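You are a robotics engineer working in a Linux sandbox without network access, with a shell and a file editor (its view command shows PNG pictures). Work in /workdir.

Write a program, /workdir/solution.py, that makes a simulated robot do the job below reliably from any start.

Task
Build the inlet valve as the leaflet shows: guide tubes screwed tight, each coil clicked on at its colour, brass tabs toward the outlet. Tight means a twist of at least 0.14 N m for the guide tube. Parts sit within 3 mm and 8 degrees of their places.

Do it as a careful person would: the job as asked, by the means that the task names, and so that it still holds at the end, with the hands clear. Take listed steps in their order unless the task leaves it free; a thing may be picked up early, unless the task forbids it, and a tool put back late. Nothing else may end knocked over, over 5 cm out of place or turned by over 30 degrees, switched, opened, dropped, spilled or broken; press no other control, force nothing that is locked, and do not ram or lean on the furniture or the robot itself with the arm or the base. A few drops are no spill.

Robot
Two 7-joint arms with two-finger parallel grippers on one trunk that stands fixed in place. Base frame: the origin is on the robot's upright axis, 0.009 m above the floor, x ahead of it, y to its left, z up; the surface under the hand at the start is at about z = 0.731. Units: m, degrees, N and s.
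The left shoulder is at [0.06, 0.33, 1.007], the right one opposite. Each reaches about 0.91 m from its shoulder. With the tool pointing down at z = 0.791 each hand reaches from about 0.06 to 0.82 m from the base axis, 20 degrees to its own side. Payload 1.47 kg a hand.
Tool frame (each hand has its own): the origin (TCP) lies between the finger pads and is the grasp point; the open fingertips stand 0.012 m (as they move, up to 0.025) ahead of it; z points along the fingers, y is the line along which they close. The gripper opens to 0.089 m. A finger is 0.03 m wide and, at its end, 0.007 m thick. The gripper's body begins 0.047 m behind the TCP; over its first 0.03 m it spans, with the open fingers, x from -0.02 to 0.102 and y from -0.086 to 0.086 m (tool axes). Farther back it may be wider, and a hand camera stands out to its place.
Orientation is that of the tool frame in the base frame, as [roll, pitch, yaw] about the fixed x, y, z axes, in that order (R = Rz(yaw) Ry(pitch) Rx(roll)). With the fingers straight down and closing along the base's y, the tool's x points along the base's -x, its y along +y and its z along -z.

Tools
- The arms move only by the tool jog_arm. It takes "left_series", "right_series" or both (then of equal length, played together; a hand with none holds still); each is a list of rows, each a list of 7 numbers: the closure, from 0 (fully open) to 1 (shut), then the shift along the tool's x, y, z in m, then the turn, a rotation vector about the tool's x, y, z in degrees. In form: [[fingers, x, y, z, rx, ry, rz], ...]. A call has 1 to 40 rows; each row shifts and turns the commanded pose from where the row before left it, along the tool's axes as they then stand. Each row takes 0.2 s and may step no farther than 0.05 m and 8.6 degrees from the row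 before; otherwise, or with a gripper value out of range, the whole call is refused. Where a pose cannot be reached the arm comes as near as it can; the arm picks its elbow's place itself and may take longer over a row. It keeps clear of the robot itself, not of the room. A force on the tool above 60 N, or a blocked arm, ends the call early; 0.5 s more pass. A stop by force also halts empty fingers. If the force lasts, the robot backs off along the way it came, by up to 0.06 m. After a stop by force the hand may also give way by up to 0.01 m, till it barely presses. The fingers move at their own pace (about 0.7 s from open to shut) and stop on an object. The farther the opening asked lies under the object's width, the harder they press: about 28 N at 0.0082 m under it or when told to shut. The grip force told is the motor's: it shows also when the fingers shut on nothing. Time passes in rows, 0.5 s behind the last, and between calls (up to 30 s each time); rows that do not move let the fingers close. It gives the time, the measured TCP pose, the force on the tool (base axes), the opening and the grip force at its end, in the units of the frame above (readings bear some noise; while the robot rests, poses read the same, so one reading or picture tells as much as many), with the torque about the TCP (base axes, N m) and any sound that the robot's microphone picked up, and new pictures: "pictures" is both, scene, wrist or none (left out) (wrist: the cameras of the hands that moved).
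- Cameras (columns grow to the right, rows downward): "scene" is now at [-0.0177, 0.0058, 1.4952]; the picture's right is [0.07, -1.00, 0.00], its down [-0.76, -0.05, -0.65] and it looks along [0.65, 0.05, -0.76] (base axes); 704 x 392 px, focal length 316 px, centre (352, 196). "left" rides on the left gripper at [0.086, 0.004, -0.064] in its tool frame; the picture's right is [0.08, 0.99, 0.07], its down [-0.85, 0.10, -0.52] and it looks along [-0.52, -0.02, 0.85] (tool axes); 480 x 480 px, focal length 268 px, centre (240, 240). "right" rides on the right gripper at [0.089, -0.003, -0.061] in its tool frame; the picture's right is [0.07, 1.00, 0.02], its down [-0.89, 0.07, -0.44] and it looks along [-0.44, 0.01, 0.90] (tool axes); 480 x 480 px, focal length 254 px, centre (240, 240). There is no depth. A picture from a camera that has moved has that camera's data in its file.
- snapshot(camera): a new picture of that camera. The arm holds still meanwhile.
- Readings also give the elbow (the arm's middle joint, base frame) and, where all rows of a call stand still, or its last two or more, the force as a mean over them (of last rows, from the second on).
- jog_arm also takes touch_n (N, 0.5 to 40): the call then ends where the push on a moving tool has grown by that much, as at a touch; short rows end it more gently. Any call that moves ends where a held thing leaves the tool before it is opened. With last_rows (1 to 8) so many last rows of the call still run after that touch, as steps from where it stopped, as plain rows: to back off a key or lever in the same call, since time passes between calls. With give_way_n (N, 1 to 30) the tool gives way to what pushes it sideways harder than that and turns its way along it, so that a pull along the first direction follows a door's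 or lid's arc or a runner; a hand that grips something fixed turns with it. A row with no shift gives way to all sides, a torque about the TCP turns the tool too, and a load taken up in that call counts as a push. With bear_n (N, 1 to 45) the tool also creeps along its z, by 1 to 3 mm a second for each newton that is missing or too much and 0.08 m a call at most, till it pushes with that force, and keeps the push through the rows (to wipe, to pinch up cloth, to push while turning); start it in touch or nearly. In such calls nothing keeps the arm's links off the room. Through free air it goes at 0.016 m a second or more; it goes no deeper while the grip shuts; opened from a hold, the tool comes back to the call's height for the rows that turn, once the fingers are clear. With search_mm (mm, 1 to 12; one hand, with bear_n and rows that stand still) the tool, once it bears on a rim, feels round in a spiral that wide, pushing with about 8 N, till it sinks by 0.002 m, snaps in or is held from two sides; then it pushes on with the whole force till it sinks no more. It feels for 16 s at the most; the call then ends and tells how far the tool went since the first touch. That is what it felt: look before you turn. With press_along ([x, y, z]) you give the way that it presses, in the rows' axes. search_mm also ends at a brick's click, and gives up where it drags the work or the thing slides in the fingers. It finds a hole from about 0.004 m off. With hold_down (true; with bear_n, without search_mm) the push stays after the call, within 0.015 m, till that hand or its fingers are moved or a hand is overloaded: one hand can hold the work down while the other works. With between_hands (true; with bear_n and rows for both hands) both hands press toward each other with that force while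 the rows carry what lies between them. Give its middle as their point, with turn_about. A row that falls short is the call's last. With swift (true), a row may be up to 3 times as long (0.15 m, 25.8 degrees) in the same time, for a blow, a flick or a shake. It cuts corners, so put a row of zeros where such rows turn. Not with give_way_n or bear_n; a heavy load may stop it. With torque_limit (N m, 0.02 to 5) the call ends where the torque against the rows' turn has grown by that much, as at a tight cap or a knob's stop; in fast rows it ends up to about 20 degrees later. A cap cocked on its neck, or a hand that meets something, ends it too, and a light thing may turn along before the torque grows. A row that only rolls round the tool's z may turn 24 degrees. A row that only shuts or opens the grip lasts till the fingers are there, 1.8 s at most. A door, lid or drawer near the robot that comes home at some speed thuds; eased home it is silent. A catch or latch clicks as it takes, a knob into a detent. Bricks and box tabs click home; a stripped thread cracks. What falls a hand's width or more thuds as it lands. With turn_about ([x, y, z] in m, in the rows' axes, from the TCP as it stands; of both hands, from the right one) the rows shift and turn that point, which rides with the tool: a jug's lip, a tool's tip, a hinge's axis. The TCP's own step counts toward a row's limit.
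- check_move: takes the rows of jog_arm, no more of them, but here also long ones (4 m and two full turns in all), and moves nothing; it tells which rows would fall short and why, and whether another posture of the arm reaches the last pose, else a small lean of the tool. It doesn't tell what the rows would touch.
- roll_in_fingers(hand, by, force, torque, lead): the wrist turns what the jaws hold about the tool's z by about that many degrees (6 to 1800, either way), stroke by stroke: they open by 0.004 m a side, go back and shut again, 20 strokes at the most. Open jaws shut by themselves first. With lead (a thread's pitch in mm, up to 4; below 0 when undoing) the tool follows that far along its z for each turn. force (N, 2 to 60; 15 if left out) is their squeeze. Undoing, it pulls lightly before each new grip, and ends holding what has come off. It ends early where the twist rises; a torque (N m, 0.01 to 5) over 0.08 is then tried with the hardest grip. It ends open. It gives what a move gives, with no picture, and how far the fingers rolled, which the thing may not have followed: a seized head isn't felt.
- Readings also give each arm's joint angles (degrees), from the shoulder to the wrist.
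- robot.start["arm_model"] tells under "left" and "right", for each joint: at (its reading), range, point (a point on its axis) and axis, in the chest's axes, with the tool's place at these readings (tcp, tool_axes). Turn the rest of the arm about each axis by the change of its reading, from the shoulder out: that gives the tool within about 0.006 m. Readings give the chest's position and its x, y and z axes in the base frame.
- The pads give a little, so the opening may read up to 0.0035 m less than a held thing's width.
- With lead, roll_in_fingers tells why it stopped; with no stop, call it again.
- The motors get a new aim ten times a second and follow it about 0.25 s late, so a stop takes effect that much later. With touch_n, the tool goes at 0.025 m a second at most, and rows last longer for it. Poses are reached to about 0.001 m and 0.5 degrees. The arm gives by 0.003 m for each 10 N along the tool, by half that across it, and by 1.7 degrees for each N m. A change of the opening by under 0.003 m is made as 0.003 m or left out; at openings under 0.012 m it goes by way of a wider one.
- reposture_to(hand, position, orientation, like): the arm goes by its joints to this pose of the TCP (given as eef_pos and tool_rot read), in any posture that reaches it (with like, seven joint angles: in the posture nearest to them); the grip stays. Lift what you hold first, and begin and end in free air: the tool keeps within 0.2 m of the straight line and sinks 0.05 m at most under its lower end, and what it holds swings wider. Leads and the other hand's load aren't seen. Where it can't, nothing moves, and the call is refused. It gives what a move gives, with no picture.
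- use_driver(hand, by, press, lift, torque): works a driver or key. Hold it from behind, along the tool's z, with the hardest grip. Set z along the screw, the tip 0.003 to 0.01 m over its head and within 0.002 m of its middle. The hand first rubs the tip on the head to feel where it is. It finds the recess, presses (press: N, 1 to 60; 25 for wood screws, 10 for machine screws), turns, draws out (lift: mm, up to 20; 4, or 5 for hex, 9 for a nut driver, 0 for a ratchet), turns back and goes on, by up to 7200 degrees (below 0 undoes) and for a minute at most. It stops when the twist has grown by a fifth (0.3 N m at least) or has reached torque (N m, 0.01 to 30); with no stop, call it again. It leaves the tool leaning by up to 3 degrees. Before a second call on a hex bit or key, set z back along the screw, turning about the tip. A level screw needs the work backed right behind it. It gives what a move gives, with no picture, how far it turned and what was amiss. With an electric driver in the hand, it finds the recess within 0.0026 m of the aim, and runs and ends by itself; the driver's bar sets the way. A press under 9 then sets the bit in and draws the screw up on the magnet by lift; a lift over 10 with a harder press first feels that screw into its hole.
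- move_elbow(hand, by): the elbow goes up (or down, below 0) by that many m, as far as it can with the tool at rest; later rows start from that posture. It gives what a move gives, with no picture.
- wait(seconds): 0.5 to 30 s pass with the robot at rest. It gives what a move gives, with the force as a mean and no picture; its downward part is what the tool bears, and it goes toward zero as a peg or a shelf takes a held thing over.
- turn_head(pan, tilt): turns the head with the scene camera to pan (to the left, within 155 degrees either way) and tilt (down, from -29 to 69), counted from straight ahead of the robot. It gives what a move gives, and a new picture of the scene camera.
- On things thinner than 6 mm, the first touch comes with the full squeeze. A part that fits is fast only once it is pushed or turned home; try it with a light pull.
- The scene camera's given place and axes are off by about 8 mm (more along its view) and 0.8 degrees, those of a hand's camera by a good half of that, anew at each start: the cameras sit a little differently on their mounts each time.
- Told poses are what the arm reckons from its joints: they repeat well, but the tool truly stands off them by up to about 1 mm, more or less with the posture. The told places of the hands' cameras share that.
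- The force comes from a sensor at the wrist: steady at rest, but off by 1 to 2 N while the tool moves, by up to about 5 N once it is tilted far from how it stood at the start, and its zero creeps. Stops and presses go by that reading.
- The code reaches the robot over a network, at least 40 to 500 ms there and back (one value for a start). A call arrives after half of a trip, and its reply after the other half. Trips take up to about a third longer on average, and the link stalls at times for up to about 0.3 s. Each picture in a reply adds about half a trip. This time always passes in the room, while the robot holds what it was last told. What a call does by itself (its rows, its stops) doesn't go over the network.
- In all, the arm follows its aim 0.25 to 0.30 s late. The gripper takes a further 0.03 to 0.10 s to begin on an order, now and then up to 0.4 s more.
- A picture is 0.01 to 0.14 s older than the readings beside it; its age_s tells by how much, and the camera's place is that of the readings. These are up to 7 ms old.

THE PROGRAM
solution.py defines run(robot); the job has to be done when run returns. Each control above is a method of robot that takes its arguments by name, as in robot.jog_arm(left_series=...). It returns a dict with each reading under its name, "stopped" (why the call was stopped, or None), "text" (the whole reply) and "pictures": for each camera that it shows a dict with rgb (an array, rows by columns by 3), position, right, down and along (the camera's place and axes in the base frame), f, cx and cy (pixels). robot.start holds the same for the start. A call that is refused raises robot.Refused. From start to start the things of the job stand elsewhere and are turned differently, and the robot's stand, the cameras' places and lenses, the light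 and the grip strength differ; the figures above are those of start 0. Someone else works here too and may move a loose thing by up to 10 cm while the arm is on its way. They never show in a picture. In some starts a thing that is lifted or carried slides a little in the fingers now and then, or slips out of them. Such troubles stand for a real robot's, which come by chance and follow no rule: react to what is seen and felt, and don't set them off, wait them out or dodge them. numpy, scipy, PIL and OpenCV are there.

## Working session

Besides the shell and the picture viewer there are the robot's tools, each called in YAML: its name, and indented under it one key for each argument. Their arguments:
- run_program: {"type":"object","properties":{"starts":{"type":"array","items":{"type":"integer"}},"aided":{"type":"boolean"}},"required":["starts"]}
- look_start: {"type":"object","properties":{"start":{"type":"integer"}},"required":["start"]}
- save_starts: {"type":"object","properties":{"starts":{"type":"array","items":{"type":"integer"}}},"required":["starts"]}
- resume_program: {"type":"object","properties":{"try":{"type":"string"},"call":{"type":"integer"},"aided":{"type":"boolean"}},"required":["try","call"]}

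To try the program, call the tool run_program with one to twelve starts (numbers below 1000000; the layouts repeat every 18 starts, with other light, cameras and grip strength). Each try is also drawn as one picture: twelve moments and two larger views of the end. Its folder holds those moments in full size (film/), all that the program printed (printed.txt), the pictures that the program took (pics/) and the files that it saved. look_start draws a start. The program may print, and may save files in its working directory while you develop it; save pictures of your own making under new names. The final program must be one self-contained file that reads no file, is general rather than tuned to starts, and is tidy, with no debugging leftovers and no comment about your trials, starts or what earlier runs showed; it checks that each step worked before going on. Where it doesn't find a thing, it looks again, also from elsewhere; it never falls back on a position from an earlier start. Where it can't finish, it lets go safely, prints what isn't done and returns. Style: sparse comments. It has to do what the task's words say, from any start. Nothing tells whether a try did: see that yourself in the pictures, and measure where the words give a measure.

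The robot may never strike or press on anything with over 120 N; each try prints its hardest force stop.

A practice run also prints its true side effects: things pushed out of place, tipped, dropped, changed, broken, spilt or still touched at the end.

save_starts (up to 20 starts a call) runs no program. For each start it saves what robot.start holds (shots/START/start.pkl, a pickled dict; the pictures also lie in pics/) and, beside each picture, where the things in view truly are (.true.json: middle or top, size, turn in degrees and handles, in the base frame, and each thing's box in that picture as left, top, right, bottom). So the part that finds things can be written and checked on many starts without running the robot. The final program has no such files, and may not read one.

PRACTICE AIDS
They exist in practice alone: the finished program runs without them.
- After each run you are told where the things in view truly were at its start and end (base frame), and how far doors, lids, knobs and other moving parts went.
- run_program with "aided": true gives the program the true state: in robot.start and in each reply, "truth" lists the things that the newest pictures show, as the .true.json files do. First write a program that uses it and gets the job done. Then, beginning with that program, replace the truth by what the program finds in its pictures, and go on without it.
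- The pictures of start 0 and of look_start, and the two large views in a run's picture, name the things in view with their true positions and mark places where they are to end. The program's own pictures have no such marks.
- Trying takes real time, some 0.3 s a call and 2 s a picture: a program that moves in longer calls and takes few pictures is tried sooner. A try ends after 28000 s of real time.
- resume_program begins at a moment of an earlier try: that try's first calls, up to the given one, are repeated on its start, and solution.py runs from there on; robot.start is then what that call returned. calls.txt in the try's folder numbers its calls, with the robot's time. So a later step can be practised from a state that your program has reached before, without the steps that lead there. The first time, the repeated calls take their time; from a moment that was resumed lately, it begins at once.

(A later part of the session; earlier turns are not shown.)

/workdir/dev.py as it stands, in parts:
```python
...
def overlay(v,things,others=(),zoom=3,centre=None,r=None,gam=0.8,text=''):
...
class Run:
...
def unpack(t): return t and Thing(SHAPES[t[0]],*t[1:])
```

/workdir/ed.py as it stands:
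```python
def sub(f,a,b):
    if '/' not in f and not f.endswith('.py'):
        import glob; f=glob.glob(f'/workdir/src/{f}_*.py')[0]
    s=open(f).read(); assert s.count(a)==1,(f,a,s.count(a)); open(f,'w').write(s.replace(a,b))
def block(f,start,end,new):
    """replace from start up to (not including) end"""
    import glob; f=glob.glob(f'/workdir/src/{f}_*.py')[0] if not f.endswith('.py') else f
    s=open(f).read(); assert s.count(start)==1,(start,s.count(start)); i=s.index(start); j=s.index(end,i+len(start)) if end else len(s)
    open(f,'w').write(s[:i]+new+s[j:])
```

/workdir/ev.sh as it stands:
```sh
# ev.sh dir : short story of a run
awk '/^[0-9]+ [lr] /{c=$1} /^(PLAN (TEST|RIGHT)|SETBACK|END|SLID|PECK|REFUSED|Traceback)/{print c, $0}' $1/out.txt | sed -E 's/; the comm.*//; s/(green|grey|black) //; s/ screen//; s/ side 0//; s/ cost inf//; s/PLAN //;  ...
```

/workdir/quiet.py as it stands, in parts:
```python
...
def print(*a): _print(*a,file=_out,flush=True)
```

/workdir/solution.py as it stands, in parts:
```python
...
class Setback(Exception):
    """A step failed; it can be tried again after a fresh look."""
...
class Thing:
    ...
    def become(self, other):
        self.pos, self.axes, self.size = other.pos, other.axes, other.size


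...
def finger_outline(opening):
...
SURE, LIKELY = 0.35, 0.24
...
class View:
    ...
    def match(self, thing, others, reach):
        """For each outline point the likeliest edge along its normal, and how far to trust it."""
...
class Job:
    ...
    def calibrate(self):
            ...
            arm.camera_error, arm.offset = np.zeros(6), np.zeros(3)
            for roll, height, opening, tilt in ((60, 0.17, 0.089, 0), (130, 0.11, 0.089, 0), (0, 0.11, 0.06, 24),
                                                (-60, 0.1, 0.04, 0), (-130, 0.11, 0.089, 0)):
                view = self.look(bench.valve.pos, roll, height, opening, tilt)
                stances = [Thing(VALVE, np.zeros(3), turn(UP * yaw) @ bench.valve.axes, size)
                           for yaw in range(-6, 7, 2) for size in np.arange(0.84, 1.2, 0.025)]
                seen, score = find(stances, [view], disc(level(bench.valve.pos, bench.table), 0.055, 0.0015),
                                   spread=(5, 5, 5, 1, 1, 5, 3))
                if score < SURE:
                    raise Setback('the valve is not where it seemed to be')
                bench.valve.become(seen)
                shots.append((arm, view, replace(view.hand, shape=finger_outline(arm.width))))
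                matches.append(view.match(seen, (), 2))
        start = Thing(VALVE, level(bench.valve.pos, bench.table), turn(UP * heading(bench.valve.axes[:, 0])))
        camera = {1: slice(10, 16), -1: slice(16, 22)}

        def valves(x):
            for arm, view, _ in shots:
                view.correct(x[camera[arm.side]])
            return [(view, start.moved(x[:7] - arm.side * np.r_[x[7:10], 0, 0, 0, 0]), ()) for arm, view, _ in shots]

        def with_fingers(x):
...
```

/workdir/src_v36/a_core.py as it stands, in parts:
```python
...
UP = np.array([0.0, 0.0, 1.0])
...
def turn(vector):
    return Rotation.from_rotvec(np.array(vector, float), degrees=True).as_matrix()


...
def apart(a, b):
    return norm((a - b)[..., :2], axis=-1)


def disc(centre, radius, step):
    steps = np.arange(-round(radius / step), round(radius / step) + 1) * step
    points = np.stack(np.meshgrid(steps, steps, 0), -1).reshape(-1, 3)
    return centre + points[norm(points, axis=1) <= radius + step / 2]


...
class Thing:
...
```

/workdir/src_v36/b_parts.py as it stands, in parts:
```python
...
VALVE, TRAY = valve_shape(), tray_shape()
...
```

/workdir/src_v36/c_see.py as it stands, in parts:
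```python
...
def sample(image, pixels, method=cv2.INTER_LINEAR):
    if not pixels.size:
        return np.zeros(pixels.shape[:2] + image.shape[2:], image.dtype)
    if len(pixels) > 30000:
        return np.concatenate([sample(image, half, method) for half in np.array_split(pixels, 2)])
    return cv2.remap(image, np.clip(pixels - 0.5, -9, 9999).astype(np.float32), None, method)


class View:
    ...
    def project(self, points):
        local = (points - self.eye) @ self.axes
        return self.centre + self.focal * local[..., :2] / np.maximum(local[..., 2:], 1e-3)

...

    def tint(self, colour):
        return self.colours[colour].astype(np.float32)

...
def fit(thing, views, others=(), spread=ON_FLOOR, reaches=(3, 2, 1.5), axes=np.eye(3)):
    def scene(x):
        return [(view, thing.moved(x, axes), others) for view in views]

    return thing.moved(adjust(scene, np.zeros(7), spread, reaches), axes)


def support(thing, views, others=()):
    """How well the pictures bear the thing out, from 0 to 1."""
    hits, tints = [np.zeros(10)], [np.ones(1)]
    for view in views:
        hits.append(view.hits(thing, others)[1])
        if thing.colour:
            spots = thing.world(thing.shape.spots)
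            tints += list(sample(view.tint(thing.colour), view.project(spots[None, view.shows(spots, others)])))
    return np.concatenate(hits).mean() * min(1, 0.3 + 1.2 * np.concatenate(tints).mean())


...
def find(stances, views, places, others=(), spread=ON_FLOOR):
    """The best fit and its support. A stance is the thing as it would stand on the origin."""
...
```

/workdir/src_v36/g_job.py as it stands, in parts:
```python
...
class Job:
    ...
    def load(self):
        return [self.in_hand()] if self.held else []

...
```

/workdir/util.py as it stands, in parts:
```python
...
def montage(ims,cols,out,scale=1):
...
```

View /workdir/pics/a.png

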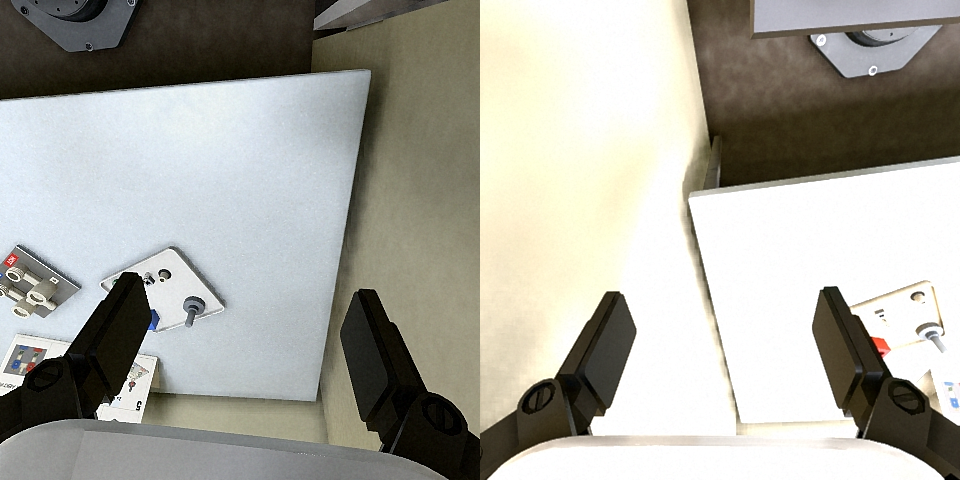

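```bash
cd /workdir && cat src/d_arm.py src/e_bench.py
```

```text
# ---- Arms ----

STRETCH_LIMIT, ROLL_LIMIT, CROSSING_LIMIT = 0.637, 150, 0.16
LEAN_LIMIT, OUTWARD_LEAN_LIMIT = 35, 55


@dataclass
class Pose:
    """A tool pose: the heading of the camera's side, not wrapped, and the lean off straight down."""
    pos: np.ndarray
    psi: float
    lean: np.ndarray = field(default_factory=lambda: np.zeros(3))

    @property
    def axes(self):
        return turn(self.lean) @ turn(UP * self.psi) * (1, -1, -1)

    def shifted(self, shift):
        return Pose(self.pos + shift, self.psi, self.lean)

    def at_height(self, z):
        return Pose(level(self.pos, z), self.psi, self.lean)

    def straightened(self, most):
        return Pose(self.pos, self.psi, self.lean * most / max(norm(self.lean), most))

    def swung(self, angle, pivot):
        swing = turn(UP * angle)
        return Pose(pivot + swing @ (self.pos - pivot), self.psi + angle, swing @ self.lean)

    def likeness(self, other):
        return np.exp(-(norm(self.pos - other.pos) / 0.01) ** 2 - (wrap(self.psi - other.psi) / 30) ** 2)

    def toward(self, other, share):
        return Pose(self.pos + (other.pos - self.pos) * share, self.psi + (other.psi - self.psi) * share,
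                    self.lean + (other.lean - self.lean) * share)


class Arm:
    def __init__(self, robot, name):
        self.robot, self.name, self.side = robot, name, 1 if name == 'left' else -1
        start = robot.start
        self.shoulder = start['chest position'] + np.array(start['arm_model'][name]['point'][0]) @ start['chest axes']
        self.home = Pose(np.array([0.54, self.side * 0.33, 0.96]), self.side * 15)
        self.camera_error, self.offset = np.zeros(6), np.zeros(3)
        self.opening, self.heard, self.zero = FULL_OPENING, '', np.zeros((2, 3))
        self.read(start)
        self.aim = self.pose

    def read(self, reply):
        def reading(key):
            return np.array(reply[f'{self.name}_{key}'])

        self.reply, self.stopped = reply, reply.get('stopped') or ''
        self.heard += str(reply.get('heard', ''))
        self.joints, self.width, self.grip = reading('joint angles'), reading('grip_width'), reading('grasp_force')
        self.elbow = reading('elbow')
        self.force, self.torque = [reading('contact_force'), reading('torque')] - self.zero
        axes = Rotation.from_euler('xyz', reading('tool_rot'), degrees=True).as_matrix()
        self.pose = self.pose_of(reading('eef_pos') + self.offset, axes, self.side * self.joints[6])

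    def tare(self):
        self.zero = self.zero + [self.force, self.torque]

    def twist(self, pivot):
        return (self.torque + np.cross(self.pose.pos - pivot, self.force))[2]

    def bearing(self, point):
        return heading(point - self.shoulder)

    def pose_of(self, pos, axes, roll=0):
        hinge, near = np.cross(axes[:, 2], UP), self.bearing(pos) + roll
        lean = hinge / max(norm(hinge), 1e-9) * np.degrees(np.arctan2(norm(hinge), -axes[2, 2]))
        return Pose(pos, near + wrap(heading(turn(-lean) @ axes[:, 0]) - near), lean)

    def roll(self, pose):
        return pose.psi - self.bearing(pose.pos)

    def stretch(self, pose):
        """From the shoulder to the wrist, which lies behind and beside the tool."""
        down = pose.axes[:, 2]
        way = pose.pos - 0.247 * down - self.shoulder
        return np.hypot(way @ down, norm(np.cross(way, down)) - 0.076)

    def reaches(self, pose):
        roll = abs(self.roll(pose))
        outward = roll < 45 and abs(wrap(heading(pose.axes[:, 2]) - self.bearing(pose.pos))) < 35
        return (roll <= ROLL_LIMIT and norm(pose.lean) < (OUTWARD_LEAN_LIMIT if outward else LEAN_LIMIT) + 1
                and 0.28 <= self.stretch(pose) <= STRETCH_LIMIT and self.side * pose.pos[1] >= -CROSSING_LIMIT)

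    def drawn_in(self, pose):
        while self.stretch(pose) > STRETCH_LIMIT:
            pose = pose.shifted(turn(UP * self.bearing(pose.pos)) @ (-0.002, 0, 0))
        return pose

    def jog(self, *targets, opening=None, rest=0, step=0.04, swing=8, **options):
        """Goes through the targets; False if it was stopped on the way."""
        if opening is not None:
            self.opening = float(np.clip(opening, 0, FULL_OPENING))
        path = [self.aim]
        for target in targets:
            last = path[-1]
            turned = abs(target.psi - last.psi) + norm(target.lean - last.lean)
            count = int(max(norm(target.pos - last.pos) / step, turned / swing)) + 1
            path += [last.toward(target, (i + 1) / count) for i in range(count)]
        path += path[-1:] * max(rest, not targets)
        pictures = options.pop('pictures', None)
        while len(path) > 1:
            rows = [[1 - self.opening / FULL_OPENING, *((b.pos - a.pos) @ a.axes).tolist(),
                     *turn_vector(a.axes.T @ b.axes).tolist()] for a, b in zip(path, path[1:41])]
            path = path[len(rows):]
            if pictures and len(path) == 1:
                options['pictures'] = pictures
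            self.read(self.robot.jog_arm(**{f'{self.name}_series': rows}, **options))
            self.aim = self.pose if self.stopped else path[0]
            if self.stopped:
                return False
        return True

    def go(self, *targets, within=0.0015, **options):
        """Moves through free air and settles at the last target."""
        goal = targets[-1]
        for _ in range(3):
            if not self.jog(*targets, rest=4, **options):
                raise Setback(self.stopped)
            off, askew = np.abs(self.pose.pos - goal.pos).max(), norm(turn_vector(goal.axes.T @ self.pose.axes))
            if off < within and askew < 0.7:
                return
            self.aim, targets = self.pose if askew >= 0.7 else replace(goal, pos=self.pose.pos), [goal]
        if off > 0.004 or askew > 2:
            raise Setback(f'the {self.name} arm falls short')

    def feel(self, z, force, step=0.001, **options):
        """Straight up or down to that height; True if it met something."""
        goal = self.aim.at_height(z)
        if self.jog(goal, step=step, touch_n=force, **options):
            return False
        if 'force' not in self.stopped:
            raise Setback(self.stopped)
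        self.aim = goal.at_height(self.pose.pos[2])
        return True

    def travel(self, goal, height, **options):
        over = [self.drawn_in(pose.at_height(max(height, pose.pos[2])).straightened(30)) for pose in (self.aim, goal)]
        self.tuck_elbow()
        self.go(*over, goal, **options)

    def tuck_elbow(self):
        """The elbow drifts sideways as the wrist rolls; this brings it back over the line to the tool."""
        outward = self.side * (self.elbow - self.shoulder) @ turn(UP * self.bearing(self.pose.pos))[:, 1]
        if not -0.1 < outward < 0.04 and norm(self.pose.lean) < LEAN_LIMIT - 1:
            with suppress(self.robot.Refused):
                self.read(self.robot.move_elbow(hand=self.name, by=0.15))
                self.aim = self.pose

    def unfold(self, goal):
        """To the goal by the joints, with the elbow up."""
        like = [-self.side * self.bearing(goal.pos), 10, 0, 110, 0, 60, self.side * self.roll(goal)]
        angles = Rotation.from_matrix(goal.axes).as_euler('xyz', degrees=True)
        with suppress(self.robot.Refused):
            self.read(self.robot.reposture_to(hand=self.name, position=goal.pos.tolist(),
                                              orientation=angles.tolist(), like=[float(a) for a in like]))
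            self.aim = self.pose

    def view(self):
        """The hand camera's picture; the arm must be at rest."""
        pictures = self.reply.pop('pictures', None) or self.robot.snapshot(camera=self.name)['pictures']
        picture = dict(pictures[self.name], position=pictures[self.name]['position'] + self.offset)
        return View(picture, self.camera_error, Thing(fingers(self.width), self.pose.pos, self.pose.axes))


# ---- What stands where ----

HALF_WIDTH = 0.57  # free of walls on either side of the valve


class Bench:
    def __init__(self, valve):
        self.valve, self.middle, self.table = valve, *valve.pos[1:]
        self.hot_side, self.spilt = 0, False
        self.mounted, self.fastened = [], []  # pairs of a part and a side
        self.loose, self.fixed = [], []
        self.hunches = []  # places worth a closer look

    def seat(self, part, side, valve=None):
        valve, (y, z) = valve or self.valve, part.seat
        z += part.rest * ((part, side) not in self.fastened)
        return replace(valve, shape=part, pos=valve.world((side * TRACK, y, z)),
                       colour=part.colours[side != self.hot_side])

    def to_do(self):
        return [(part, side) for part, side in product(STEPS, SIDES)
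                if (part, side) not in (self.fastened if part.rest else self.mounted)]

    def open_sides(self, part):
        return [side for side in SIDES if (part, side) not in self.mounted]

    def assembly(self, valve=None):
        return [valve or self.valve, *(self.seat(part, side, valve) for part, side in self.mounted)]

    def things(self):
        return self.assembly() + self.loose + self.fixed

    def around(self, point, radius, but=None):
        return [thing for thing in self.things() if thing is not but
                and apart(thing.pos, point) < radius + thing.shape.radius * thing.size * MM]

    def headroom(self):
        return max(self.table + 0.06, *(thing.top for thing in self.assembly() + self.loose))

    def on_floor(self, points):
        points = np.array(points)
        points[..., 2] = self.table
        for thing in [self.valve, *self.loose]:
            if thing.shape.floor:
                inside = (np.abs(thing.local(points)) < thing.shape.floor)[..., :2].all(-1)
                points[..., 2] = np.where(inside, thing.world(UP * thing.shape.floor)[2], points[..., 2])
        return points

    def over_floor(self, points):
        low = points[points[:, 2] < self.table + 0.02]
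        return (low - self.on_floor(low))[:, 2].min(initial=0.02)

    def clearance(self, points, things):
        gaps = [self.over_floor(points) + 0.002, HALF_WIDTH - np.abs(points[:, 1] - self.middle).max()]
        for thing in things:
            near = points[(points[:, 2] < thing.top + 0.02)
                          & (apart(points, thing.middle) < 0.05 + thing.shape.radius * MM)]
            gaps.append(thing.distance(near).min(initial=0.02))
        return min(gaps)

    def missing(self, held):
        known, missing = [thing.name for thing in self.things() + held], []
        for shape in (TRAY, COIL, TUBE, FILTER, DIAPHRAGM, PLUNGER):
            for colour in getattr(shape, 'colours', ('', '')):
                thing = Thing(shape, np.zeros(3), size=self.valve.size, colour=colour)
                if thing.name in known:
                    known.remove(thing.name)
                else:
                    missing.append(thing)
        return missing

    def read_labels(self, views):
        warmth = 0
        for view, side in product(views, SIDES):
            spots = self.valve.world([(side * TRACK + x, y, PLATE) for x in range(-18, 19, 3) for y in (-64, -56)])
            pixels = view.project(spots[None, view.shows(spots, [self.valve])])
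            warmth += side * sample(view.tint('red') - view.tint('blue'), pixels).sum()
        if abs(warmth) < 10:
            raise Setback('the HOT and COLD labels cannot be told apart')
        self.hot_side = int(np.sign(warmth))

    def track_valve(self, views, hiding=()):
        """Refits the valve with what is on it; False if it is not where it was."""
        def scene(x):
            whole = self.assembly(self.valve.moved(x))
            return [(view, thing, [*hiding, *(other for other in whole if other is not thing)])
                    for view in views for thing in whole if thing.shape in (VALVE, TUBE)]

        valve = self.valve.moved(adjust(scene, np.zeros(7), (5, 5, 0.3, 0, 0, 5, 0), (6, 4, 2, 1.5)))
        if support(valve, views, [*hiding, *self.assembly(valve)[1:]]) < SURE:
            return False
        self.valve.become(valve)
        return True

    def refind_valve(self, views):
        stances = headings(replace(self.valve, pos=np.zeros(3)), 3)
        valve, score = find(stances, views, disc(self.valve.pos, 0.13, 0.0025))
        if score >= LIKELY:
            self.valve.become(valve)
            self.track_valve(views)

    def confirm(self, thing, views, spread=ON_FLOOR):
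        """Refits a loose thing, or forgets it if it is not there."""
        others = self.around(thing.pos, 0.1, thing)
        seen = fit(thing, views, others, spread)
        if support(seen, views, others) < LIKELY * (thing.shape.contrast if thing.fallen else 1):
            self.loose.remove(thing)
            return False
        thing.become(seen)
        return True

    def seat_and_rest(self, part, side):
        seat = self.seat(part, side)
        return seat, [thing for thing in self.assembly() if norm(thing.pos - seat.pos) > 0]

    def sits(self, part, side, views):
        seat, others = self.seat_and_rest(part, side)
        seen = fit(seat, views, others, (2, 2, 0.5, 0, 0, 5, 0))
        return (present(seen, views, others) and norm(seen.pos - seat.pos) < 0.0026
                and norm(turn_vector(seen.axes.T @ seat.axes)) < 5)

    def knocked_out(self, part, side, views):
        seat, others = self.seat_and_rest(part, side)
        return support(seat, views, others) < LIKELY and seen_through(seat, views, others) > 2 * LIKELY

    def find_tray(self, model, views, centre, radius):
        others, places = self.around(centre, radius + 0.1), disc(level(centre, self.table), radius, 0.003)
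        for other in others:
            if other.shape.floor:
                places = places[apart(places, other.pos) > 0.15]
        return find(headings(model, 2), views, places, others)

    def find_part(self, model, views, centre, radius):
        others = self.around(centre, radius + 0.1)
        for tray in others:
            if model.shape is PLUNGER and tray.shape is TRAY:
                in_holder = model.shifted(tray.world((0, HOLDER, TRAY_FLOOR)))
                thing = fit(in_holder, views, others, (0.5, 0.5, 0, 0, 0, 0, 0))
                if all(apart(other.pos, thing.pos) > 0.005 for other in others) and present(thing, views, others):
                    return thing, 1
        places = self.on_floor(disc(centre, radius, 0.0013))
        for other in others:
            places = places[other.distance(places + UP * 0.006) > 0.004]
        found = [find(headings(model, 10), views, places, others)]
        if self.spilt or found[0][1] >= 0.6 * SURE:
            stances = [stance for spin, tilt in model.shape.falls
                       for stance in headings(model.spun(spin).resting(turn((0, tilt, 0))), 12)]
            found.append(find(stances, views, places[::2], others, (5, 5, 0.3, 1, 1, 10, 0)))
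        for near in [thing for thing, score in found if self.spilt and score > 0.15]:
            thing, score = find_askew(near, (-4, 9), views, others)
            if thing and self.over_floor(thing.world(thing.shape.corners)) > -0.003:
                found.append((thing, score - 0.08))
        thing, score = max(found, key=lambda pair: pair[1])
        if thing and thing.shape is PLUNGER and thing.axes[:, 2] @ (-1, 0, 5) < 0:  # both ends are alike
            thing = replace(thing, pos=thing.world(UP * PLUNGER.height), axes=thing.axes * (1, -1, -1))
        return thing, score + 0.05 * bool(thing and thing.fallen)

    def refind_part(self, thing, views):
        self.loose.remove(thing)
        seen, score = self.find_part(replace(thing, pos=np.zeros(3), axes=np.eye(3)), views, thing.middle, 0.04)
        if score < SURE * thing.shape.contrast:
            raise Setback(f'the {thing.name} is not where it was')
        self.loose.append(seen)
        return seen

    def account_for(self, model, views, centre, radius):
        """Looks for a missing thing on the bench, then in and on the seats that are next."""
        thing, score = (self.find_tray if model.shape is TRAY else self.find_part)(model, views, centre, radius)
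        if score >= SURE:
            self.loose.append(thing)
            return True
        part = self.to_do()[0][0]
        sides = [side for side in self.open_sides(part) if self.seat(part, side).name == model.name
                 and apart(self.seat(part, side).pos, centre) < radius]
        for side in sides:
            if self.sits(part, side, views):
                self.mounted.append((part, side))
                return True
        for side in sides:
            askew, _ = find_askew(self.seat(part, side), (0, part.entry + 2), views)
            if askew and present(askew, views, self.assembly()) and support(askew, views, self.assembly()) >= SURE:
                self.loose.append(askew)
                return True
        if score >= LIKELY and model.shape is not TRAY:
            self.hunches.append(thing.middle)
        return False

    def take_stock(self, views, centre, radius, held):
        def in_sight(thing):
            others = self.around(thing.pos, 0.1, thing)
            return sum(view.shows(thing.world(thing.shape.edges[:, :3]), others).mean() for view in views) > 1.3

        for thing in list(filter(in_sight, self.loose)):
            self.confirm(thing, views)
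        if apart(self.valve.pos, centre) < radius:
            if not self.track_valve(views):
                self.refind_valve(views)
            self.mounted = [step for step in self.mounted if not self.knocked_out(*step, views)]
        absent, self.hunches = set(), []
        for model in self.missing(held):
            if model.name in absent or not self.account_for(model, views, centre, radius):
                absent.add(model.name)
```

```bash
cd /workdir && python3 - <<'E'
from ed import *
sub('c',"""    def tint(self, colour):
""","""    def washed_out(self, points):
        \"\"\"How many of the points lie where the picture is overexposed.\"\"\"
        return (sample(self.rgb, self.project(points[None]))[0].min(1) > 245).sum()

    def tint(self, colour):
""")
sub('c',"""    hits, tints = [np.zeros(10)], [np.ones(1)]
    for view in views:
        hits.append(view.hits(thing, others)[1])
        if thing.colour:
""","""    found, expected, tints = 0, 10, [np.ones(1)]
    for view in views:
        points, hits = view.hits(thing, others)
        found, expected = found + hits.sum(), expected + len(hits)
        if thing.shape in (VALVE, TRAY):  # pale enough to vanish in glare
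            expected -= 0.7 * view.washed_out(points[hits < 0.5])
        if thing.colour:
""")
sub('c',"""    return np.concatenate(hits).mean() * min(1,""","""    return found / expected * min(1,""")
E
cat > v21.py <<'E'
from dev import *
d='runs/038_start177/pics/'
valve=Thing(VALVE,np.array([0.661,0.141,0.746]),turn(UP*(-49-90)),1.03)
ims=[]
def V(n,w):
    p=json.load(open(d+n+'.json')); p['rgb']=cv2.imread(d+n+'.png')[:,:,::-1].copy(); v=View(p); v.free[290:]=0; v.slopes[290:]=0; return v
v=V('011_left',.089)
best=max((find([Thing(VALVE,np.zeros(3),turn(UP*(y+dy)),s) for dy in (-3,0,3) for s in (1,1.04)],[v],disc(valve.pos,.03,.0015),spread=(5,5,5,1,1,5,3)) for y in (-49,-139,41,131)),key=lambda p:p[1]); valve=best[0]
for n in ('011_left','012_left','014_left','024_right','025_right','027_right','052_right','053_right','055_right'):
    v=V(n,.089)
    st=[Thing(VALVE,np.zeros(3),turn(UP*yaw)@valve.axes,size) for yaw in range(-6,7,2) for size in np.arange(.84,1.2,.025)]
    t,q=find(st,[v],disc(valve.pos,.055,.0015),spread=(5,5,5,1,1,5,3))
    print(n,round(q,2),round(v.hits(t,())[1].mean(),2),t.pos*1000,round(t.size,3),round(v.grain,2)); ims.append(overlay(v,[t],zoom=1,gam=2))
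montage(ims[3:],3,'pics/a.png')
E
rm -f pics/a.png; timeout 500 python3 v21.py 2>&1 | cut -c1-200 | tail -12
```

```text
011_left 0.83 0.84 [658.28 142.49 744.22] 1.017 2.32
012_left 0.83 0.84 [658.13 138.52 743.26] 1.01 2.28
014_left 0.83 0.84 [661.97 143.64 743.51] 1.013 2.21
024_right 0.73 0.56 [659.65 144.96 743.92] 1.017 0.73
025_right 0.72 0.54 [664.49 145.06 743.27] 1.013 0.89
027_right 0.57 0.32 [658.14 142.2  742.5 ] 1.006 0.67
052_right 0.7 0.51 [659.79 145.38 744.07] 1.016 0.72
053_right 0.74 0.58 [664.41 145.   743.32] 1.014 0.91
055_right 0.58 0.34 [658.26 142.22 742.6 ] 1.007 0.68
```

View /workdir/pics/a.png

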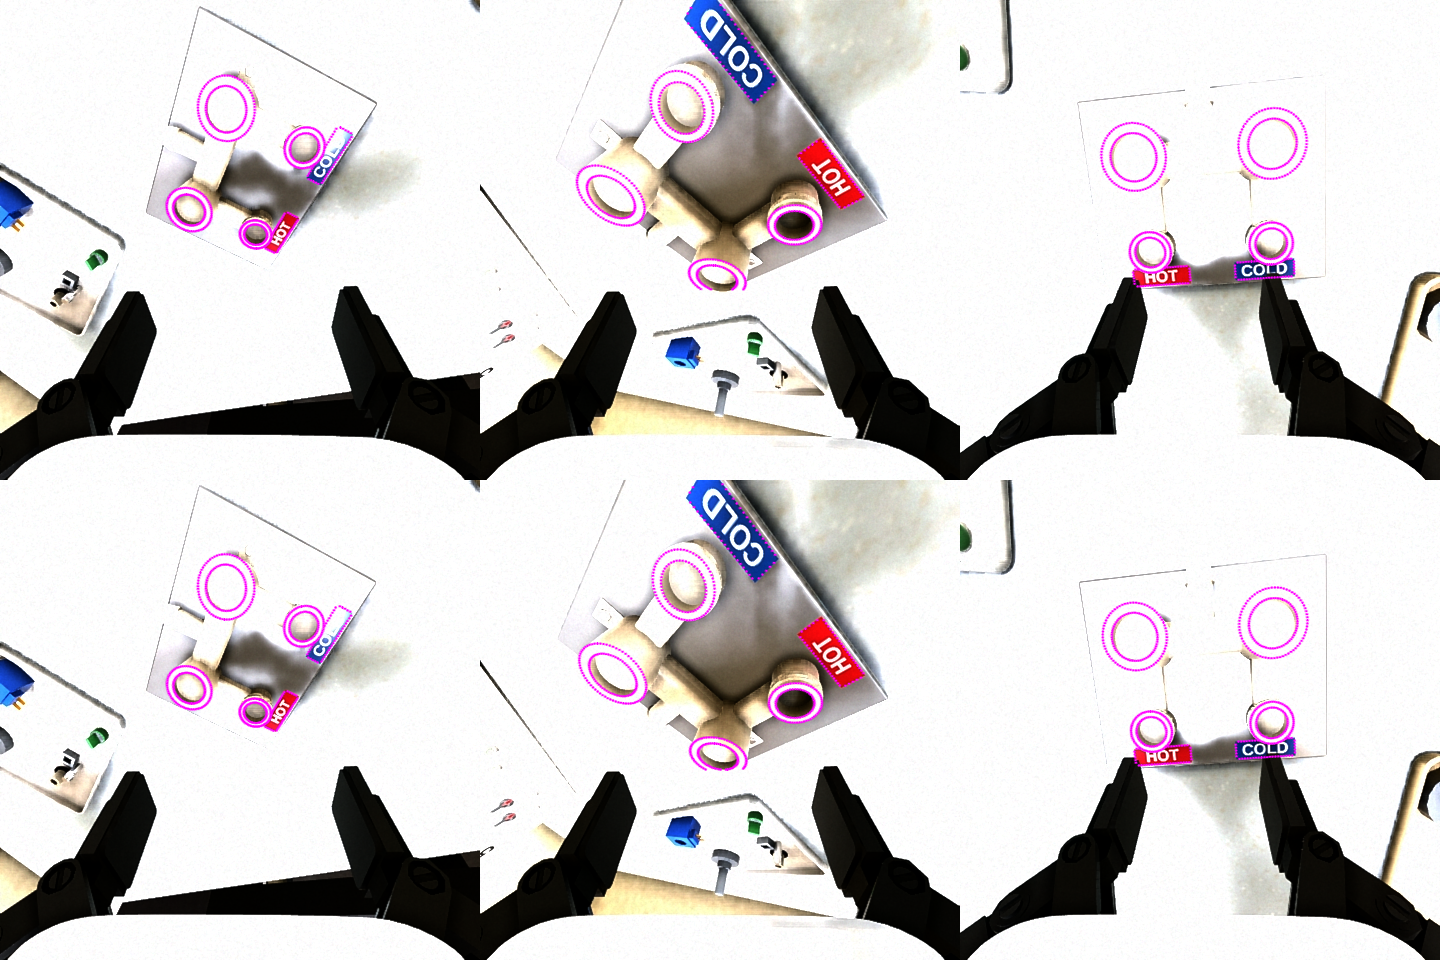

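```bash
cd /workdir && python3 - <<'E'
from ed import *
sub('g',"""                if score < SURE:
                    raise Setback('the valve is not where it seemed to be')
                bench.valve.become(seen)
                shots.append((arm, view, replace(view.hand, shape=finger_outline(arm.width))))
                matches.append(view.match(seen, (), 2))
""","""                if score >= SURE:
                    bench.valve.become(seen)
                    shots.append((arm, view, replace(view.hand, shape=finger_outline(arm.width))))
                    matches.append(view.match(seen, (), 2))
                elif not shots:
                    break
            if sum(shot[0] is arm for shot in shots) < 3:
                raise Setback('the valve is not where it seemed to be')
""")
E
grep -n "washed_out" src/*.py | cut -c1-140; awk 'length>120' src/*.py; cat src/*.py wrap.py > solution.py; python3 -c "import solution; print('ok')"
```

```text
src/c_see.py:57:    def washed_out(self, points):
src/c_see.py:146:            expected -= 0.7 * view.washed_out(points[hits < 0.5])
ok
```

run_program:
  starts: [177,140]

```text
start 177: the program ran to its end; ended at 1603 s after 398 calls; force stops 0; side effects: none; picture: runs/039_start177/film.png
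truly, at the start (base frame, m): inlet valve body middle [0.661, 0.141, 0.77], turned -49.0 degrees; diaphragm middle [0.598, 0.456, 0.759], turned -13.0 degrees; plunger middle [0.601, 0.42, 0.764], turned 42.0 degrees; diaphragm middle [0.589, -0.133, 0.759], turned 31.0 degrees; plunger middle [0.654, -0.18, 0.764], turned 58.0 degrees; guide tube middle [0.682, 0.511, 0.779], turned -178.0 degrees; red coil middle [0.737, -0.183, 0.765], turned 164.0 degrees; guide tube middle [0.695, -0.073, 0.779], turned 173.0 degrees; blue coil middle [0.724, 0.4, 0.765], turned 102.0 degrees
truly, at the end (base frame, m): inlet valve body middle [0.661, 0.141, 0.77], turned -49.0 degrees; filter screen middle [0.659, 0.085, 0.784], turned 130.0 degrees; filter screen middle [0.606, 0.147, 0.784], turned -50.0 degrees; guide tube middle [0.705, 0.125, 0.818], turned -148.0 degrees; red coil middle [0.658, 0.192, 0.828], turned -50.0 degrees; guide tube middle [0.652, 0.187, 0.818], turned -63.0 degrees; blue coil middle [0.711, 0.13, 0.828], turned -49.0 degrees; white parts tray middle [0.658, 0.444, 0.753], turned -58.0 degrees; beige parts tray middle [0.678, -0.168, 0.753], turned -60.0 degrees

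start 140: the program ran to its end; ended at 880 s after 256 calls; force stops 0; side effects: none; picture: runs/039_start140/film.png
truly, at the start (base frame, m): inlet valve body middle [0.616, 0.019, 0.768], turned -115.0 degrees; diaphragm middle [0.673, 0.291, 0.759], turned 88.0 degrees; plunger middle [0.678, 0.22, 0.763], turned 111.0 degrees; filter screen middle [0.673, 0.195, 0.761], turned -67.0 degrees; diaphragm middle [0.642, -0.193, 0.759], turned 64.0 degrees; guide tube middle [0.75, 0.273, 0.776], turned -15.0 degrees; red coil middle [0.711, -0.325, 0.764], turned 17.0 degrees; guide tube middle [0.718, -0.207, 0.776], turned -83.0 degrees; blue coil middle [0.749, 0.186, 0.764], turned -149.0 degrees
truly, at the end (base frame, m): inlet valve body middle [0.616, 0.019, 0.768], turned -115.0 degrees; filter screen middle [0.569, -0.001, 0.781], turned -115.0 degrees; filter screen middle [0.601, 0.068, 0.781], turned -115.0 degrees; guide tube middle [0.651, 0.044, 0.812], turned 137.0 degrees; red coil middle [0.658, 0.041, 0.821], turned -115.0 degrees; guide tube middle [0.62, -0.024, 0.812], turned 112.0 degrees; blue coil middle [0.626, -0.027, 0.821], turned -115.0 degrees; beige parts tray middle [0.673, -0.264, 0.752], turned -89.0 degrees; white parts tray middle [0.704, 0.235, 0.752], turned -87.0 degrees
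```

```bash
cd /workdir && cat src/*.py > solution.py; for s in 177 140; do echo == $s; bash ev.sh runs/039_start$s 2>&1 | cut -c1-200 | tail -32; grep CAL runs/039_start$s/out.txt | cut -c1-250; done
```

```text
== 177
43 ! the plunger is not where it was
162 RIGHT CLEAR guide tube right tilt 0 scant 0 cost 8.0 lean 0@-7 > 0@7 ptilt 0>0
162 RIGHT guide tube right tilt 0 scant 0 cost 8.0 lean 0@-7 > 0@7 ptilt 0>0
175 RIGHT plunger right tilt -37 scant 5 lean 55@9 > 35@0 ptilt 92>2
180 ! the plunger is not in the fingers
398 END [] 213 MB
CAL [2.72 2.21 -9.30 -0.05 -0.07 0.25] [3.30 -0.46 -10.46 -0.08 -0.23 0.00] [0.20 0.23 -0.52] s 1.0510  hot -1
== 140
83 PECK diaphragm [0.5 -0.1 17.6] 
256 END [] 211 MB
CAL [-0.21 0.14 0.16 0.48 0.26 0.27] [-2.92 -1.48 2.46 -0.27 -0.32 0.07] [0.17 0.19 -0.12] s 0.9574  hot -1
```

```bash
cd /workdir && cat > v22.py <<'E'
from dev import *
r=Run(39,177); ims=[]; last=None
for k,w,t,q,V in r.events:
    if t and t[0]=='plunger' and (q is not None):
        t=unpack(t); key=(V[-1][0],w)
        if q>.22 or 'confirm' in w: print([v[0] for v in V],k,w[-60:],t.pos*1000,round(t.tilt),round(q,2))
        if key!=last and (('confirm' in w and (V[-1][0] in (43,) or 150<V[-1][0]<181)) or 'sits' in w):
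            v=r.view(V[-1][0]); ims.append(overlay(v,[t],zoom=2,centre=t.middle,r=70,gam=1.5,text=f'{V[-1][0]} {q:.2f}')); last=key
montage(ims[:15],5,'pics/a.png')
E
rm -f pics/a.png; python3 v22.py 2>&1 | cut -c1-170 | head -70
```

```text
[29, 30, 31] find recover.scan.take_stock.account_for.find_part [600.89 420.02 749.  ] 0 0.43
[32, 33, 34] sup recover.search.scan.take_stock.confirm [600.99 419.89 749.  ] 0 0.39
[35, 36, 37] sup recover.search.scan.take_stock.confirm [600.74 420.1  749.  ] 0 0.38
[38, 39, 40] find recover.search.scan.take_stock.account_for.find_part [748.9  420.05 749.  ] 0 0.27
[38, 39, 40] find recover.search.scan.take_stock.account_for.find_part [753.83 395.29 753.43] 91 0.4
[45, 46, 47] sup recover.scan.take_stock.confirm [600.98 419.72 749.  ] 0 0.43
[45, 46, 47] find recover.scan.take_stock.account_for.find_part [650.24 313.7  753.5 ] 90 0.26
[45, 46, 47] find recover.scan.take_stock.account_for.find_part.find_askew [752.33 469.31 753.76] 15 0.22
[45, 46, 47] find recover.scan.take_stock.account_for.find_part.find_askew [659.13 318.56 753.47] 76 0.26
[48, 49, 50] sup recover.scan.take_stock.confirm [600.76 419.78 749.  ] 0 0.39
[48, 49, 50] find recover.scan.take_stock.account_for.find_part [642.1  306.79 753.55] 90 0.23
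[48, 49, 50] find recover.scan.take_stock.account_for.find_part.find_askew [631.05 334.25 752.24] 98 0.25
[116, 118, 119] find fetch.search.scan.take_stock.account_for.find_part [727.39 144.95 760.64] 90 0.25
[116, 118, 119] find etch.search.scan.take_stock.account_for.find_part.find_askew [679.52 182.97 763.24] 1 0.22
[116, 118, 119] find etch.search.scan.take_stock.account_for.find_part.find_askew [726.58 144.88 760.14] 83 0.29
[116, 118, 119] sup fetch.search.scan.take_stock.account_for.sits.present [652.18 187.32 796.11] 0 0.25
[116, 118, 119] sup fetch.search.scan.take_stock.account_for.sits.present [705.25 124.75 796.28] 0 0.24
[116, 118, 119] find fetch.search.scan.take_stock.account_for.find_askew [650.82 189.13 801.38] 25 0.34
[116, 118, 119] sup fetch.search.scan.take_stock.account_for.present [650.82 189.13 801.38] 25 0.34
[116, 118, 119] find fetch.search.scan.take_stock.account_for.find_askew [707.44 121.94 799.71] 24 0.26
[116, 118, 119] sup fetch.search.scan.take_stock.account_for.present [707.44 121.94 799.71] 24 0.26
[120, 121, 122] sup fetch.search.scan.take_stock.confirm [600.86 419.3  749.  ] 0 0.57
[120, 121, 122] find etch.search.scan.take_stock.account_for.find_part.find_askew [751.85 151.61 755.96] 77 0.23
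[120, 121, 122] sup fetch.search.scan.take_stock.account_for.sits.present [706.34 125.17 796.68] 0 0.24
[120, 121, 122] find fetch.search.scan.take_stock.account_for.find_askew [705.59 120.   797.98] 30 0.35
[120, 121, 122] sup fetch.search.scan.take_stock.account_for.present [705.59 120.   797.98] 30 0.32
[123, 124, 125] sup fetch.search.scan.take_stock.confirm [601.01 419.85 749.  ] 0 0.37
[123, 124, 125] find etch.search.scan.take_stock.account_for.find_part.find_askew [582.54 392.33 752.49] 30 0.3
[123, 124, 125] find etch.search.scan.take_stock.account_for.find_part.find_askew [700.31 387.53 744.94] 81 0.23
[123, 124, 125] find fetch.search.scan.take_stock.account_for.find_askew [639.62 193.18 810.75] 24 0.25
[123, 124, 125] sup fetch.search.scan.take_stock.account_for.present [639.62 193.18 810.75] 24 0.25
[126, 127, 128] find etch.search.scan.take_stock.account_for.find_part.find_askew [749.87 158.32 756.2 ] 83 0.23
[126, 127, 128] find fetch.search.scan.take_stock.account_for.find_askew [651.81 183.44 798.62] 28 0.24
[126, 127, 128] sup fetch.search.scan.take_stock.account_for.present [651.81 183.44 798.62] 28 0.26
[126, 127, 128] find fetch.search.scan.take_stock.account_for.find_askew [703.77 120.98 798.87] 31 0.32
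[126, 127, 128] sup fetch.search.scan.take_stock.account_for.present [703.77 120.98 798.87] 31 0.32
[129, 130, 131] find fetch.search.scan.take_stock.account_for.find_part [566.21 145.59 760.49] 90 0.23
[129, 130, 131] find etch.search.scan.take_stock.account_for.find_part.find_askew [557.02 172.99 751.71] 18 0.23
[129, 130, 131] find etch.search.scan.take_stock.account_for.find_part.find_askew [569.72 146.64 753.63] 90 0.29
[132, 133, 135] find fetch.search.scan.take_stock.account_for.find_part [568.81 145.97 760.25] 91 0.29
[132, 133, 135] find etch.search.scan.take_stock.account_for.find_part.find_askew [574.59 151.07 754.17] 87 0.28
[137, 138, 139] find fetch.search.scan.take_stock.account_for.find_part [785.05 403.7  753.56] 91 0.26
[137, 138, 139] find etch.search.scan.take_stock.account_for.find_part.find_askew [765.66 448.07 743.01] 13 0.26
[137, 138, 139] find etch.search.scan.take_stock.account_for.find_part.find_askew [781.04 410.25 743.31] 73 0.27
[140, 141, 142] sup fetch.search.scan.take_stock.account_for.find_part.present [618.28 418.49 749.  ] 0 0.25
[140, 141, 142] find fetch.search.scan.take_stock.account_for.find_part [783.76 408.4  753.67] 91 0.26
[140, 141, 142] find etch.search.scan.take_stock.account_for.find_part.find_askew [783.73 408.48 755.03] 93 0.27
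[146, 148, 150] find etch.search.scan.take_stock.account_for.find_part.find_askew [ 589.08 -101.73  739.68] 20 0.25
[146, 148, 150] find etch.search.scan.take_stock.account_for.find_part.find_askew [670.53 -93.32 748.42] 86 0.23
[153, 154, 155] find fetch.search.scan.take_stock.account_for.find_part [638.03 -77.59 753.61] 90 0.25
[153, 154, 155] find etch.search.scan.take_stock.account_for.find_part.find_askew [675.07 -62.81 754.18] 18 0.25
[153, 154, 155] find etch.search.scan.take_stock.account_for.find_part.find_askew [640.85 -85.16 756.39] 80 0.24
[157, 158, 159] find fetch.search.scan.take_stock.account_for.find_part [ 712.02 -157.4   749.  ] 0 0.22
[157, 158, 159] find fetch.search.scan.take_stock.account_for.find_part [712.22 -89.32 753.68] 89 0.38
[157, 158, 159] find etch.search.scan.take_stock.account_for.find_part.find_askew [ 716.65 -156.14  746.43] 26 0.28
[157, 158, 159] find etch.search.scan.take_stock.account_for.find_part.find_askew [709.68 -84.98 751.31] 87 0.38
[160, 161, 162] find fetch.refind_part.find_part [ 708.2  -104.02  753.72] 89 0.23
[160, 161, 162] find fetch.refind_part.find_part.find_askew [ 707.93 -103.6   750.67] 82 0.24
[173, 174, 175] find fetch.refind_part.find_part [708.95 -99.19 753.85] 88 0.25
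[176] sup fetch.pick.confirm [735.49 -85.53 754.83] 92 0.17
[178] sup fetch.pick.confirm [734.16 -85.04 754.83] 92 0.22
[182, 183, 184] find recover.scan.take_stock.account_for.find_part [ 771.16 -204.74  753.51] 91 0.23
[182, 183, 184] find recover.scan.take_stock.account_for.find_part.find_askew [ 708.78 -193.17  753.32] 6 0.23
[182, 183, 184] find recover.scan.take_stock.account_for.find_part.find_askew [ 767.83 -203.37  753.24] 85 0.31
[185, 186, 187] find recover.scan.take_stock.account_for.find_part [ 790.05 -190.39  753.57] 90 0.24
[185, 186, 187] find recover.scan.take_stock.account_for.find_part.find_askew [ 789.73 -193.16  753.99] 91 0.23
[188, 189, 190] find fetch.search.scan.take_stock.account_for.find_part [ 792.4  -179.57  753.71] 90 0.24
[188, 189, 190] find etch.search.scan.take_stock.account_for.find_part.find_askew [ 779.38 -232.51  750.82] 28 0.26
[188, 189, 190] find etch.search.scan.take_stock.account_for.find_part.find_askew [ 790.27 -191.66  747.87] 88 0.23
[191, 192, 193] find fetch.search.scan.take_stock.account_for.find_part [ 760.51 -190.83  753.72] 90 0.23
```

View /workdir/pics/a.png

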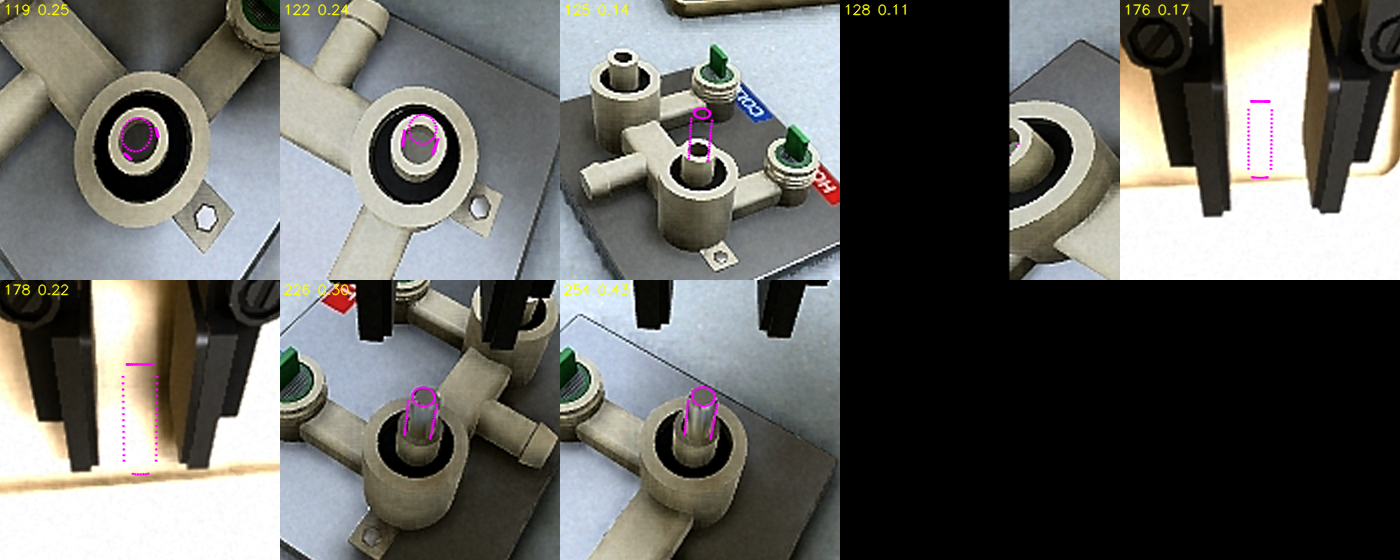

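```bash
cd /workdir && cat > v23.py <<'E'
from dev import *
r=Run(39,177)
true=None; ims=[]
for k,w,t,q,V in r.events:
    if t and t[0]=='plunger' and q and q>.3:
        u=unpack(t)
        if apart(u.pos,np.array([.654,-.18,0]))<.004: print('true found',[v[0] for v in V],w[-40:],round(q,2),r.view(V[0][0]).cam); true=u
first={}
for k,w,t,q,V in r.events:
    if V[-1][0]<29 and t and t[0] not in('valve body','leaflet') and k=='find': print([v[0] for v in V],t[0],unpack(t).pos*1000,round(q,2)); first[t[0]]=(unpack(t),[v[0] for v in V]) if t[0] not in first or q>.35 else first[t[0]]
ph=[unpack(t) for k,w,t,q,V in r.events if t and t[0]=='plunger' and V[-1][0]==159 and q and q>.37][0]
def regrain(v,mode):
    xx,yy,xy=(v.dx**2).sum(2),(v.dy**2).sum(2),(v.dx*v.dy).sum(2)
    if mode: v.grain=max(float(np.sqrt(np.percentile((xx+yy)[v.rgb.min(2)<=245],40))),.5)
    return v
I=first['plunger'][1] if 'plunger' in first else first['tray'][1]
for mode in (0,1):
    vs=[regrain(r.view(i),mode) for i in I]; ps=[regrain(r.view(i),mode) for i in (157,158,159)]
    print(mode,[round(v.grain,1) for v in vs+ps],'true',round(support(fit(true,vs),vs),2),'phantom',round(support(ph,ps),2),{n:round(support(t,vs),2) for n,(t,_) in first.items()})
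ims=[overlay(v,[],zoom=1) for v in vs]+[overlay(v,[true],zoom=6,centre=true.middle,r=40) for v in vs]
montage(ims,3,'pics/a.png')
E
rm -f pics/a.png; python3 v23.py 2>&1 | cut -c1-260 | head -50
```

```text
true found [211, 212, 213] ch.scan.take_stock.account_for.find_part 0.53 right
true found [211, 212, 213] e_stock.account_for.find_part.find_askew 0.53 right
true found [228] fetch.pick.confirm 0.39 right
true found [230] fetch.pick.confirm 0.43 right
[23] tray [ 678.71 -168.28  745.  ] 0.68
[24, 25, 26] tray [ 678.67 -168.63  745.  ] 0.65
[24, 25, 26] coil [ 739.16 -175.39  749.  ] 0.63
[24, 25, 26] coil [ 739.38 -175.4   748.6 ] 0.64
[24, 25, 26] guide tube [695.76 -73.01 749.  ] 0.38
[24, 25, 26] guide tube [ 708.25 -265.62  775.93] 0.22
[24, 25, 26] guide tube [ 683.97 -223.6   749.  ] 0.17
[24, 25, 26] filter screen [ 683.23 -225.45  749.  ] 0.62
[24, 25, 26] filter screen [ 685.28 -219.32  761.84] 0.33
[24, 25, 26] diaphragm [ 589.07 -133.34  749.  ] 0.57
[24, 25, 26] diaphragm [ 597.46 -133.61  762.42] 0.17
[24, 25, 26] plunger [ 667.04 -180.06  749.  ] 0.16
[28] tray [658.43 444.1  745.  ] 0.79
0 [0.7, 0.8, 0.8, 0.7, 0.7, 0.8] true 0.29 phantom 0.31 {'tray': np.float64(0.24), 'coil': np.float64(0.7), 'guide tube': np.float64(0.38), 'filter screen': np.float64(0.62), 'diaphragm': np.float64(0.57), 'plunger': np.float64(0.16)}
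1 [3.5, 2.6, 3.1, 3.1, 3.4, 2.6] true 0.24 phantom 0.27 {'tray': np.float64(0.15), 'coil': np.float64(0.66), 'guide tube': np.float64(0.35), 'filter screen': np.float64(0.59), 'diaphragm': np.float64(0.56), 'plunger': np.float64(0.12)}
```

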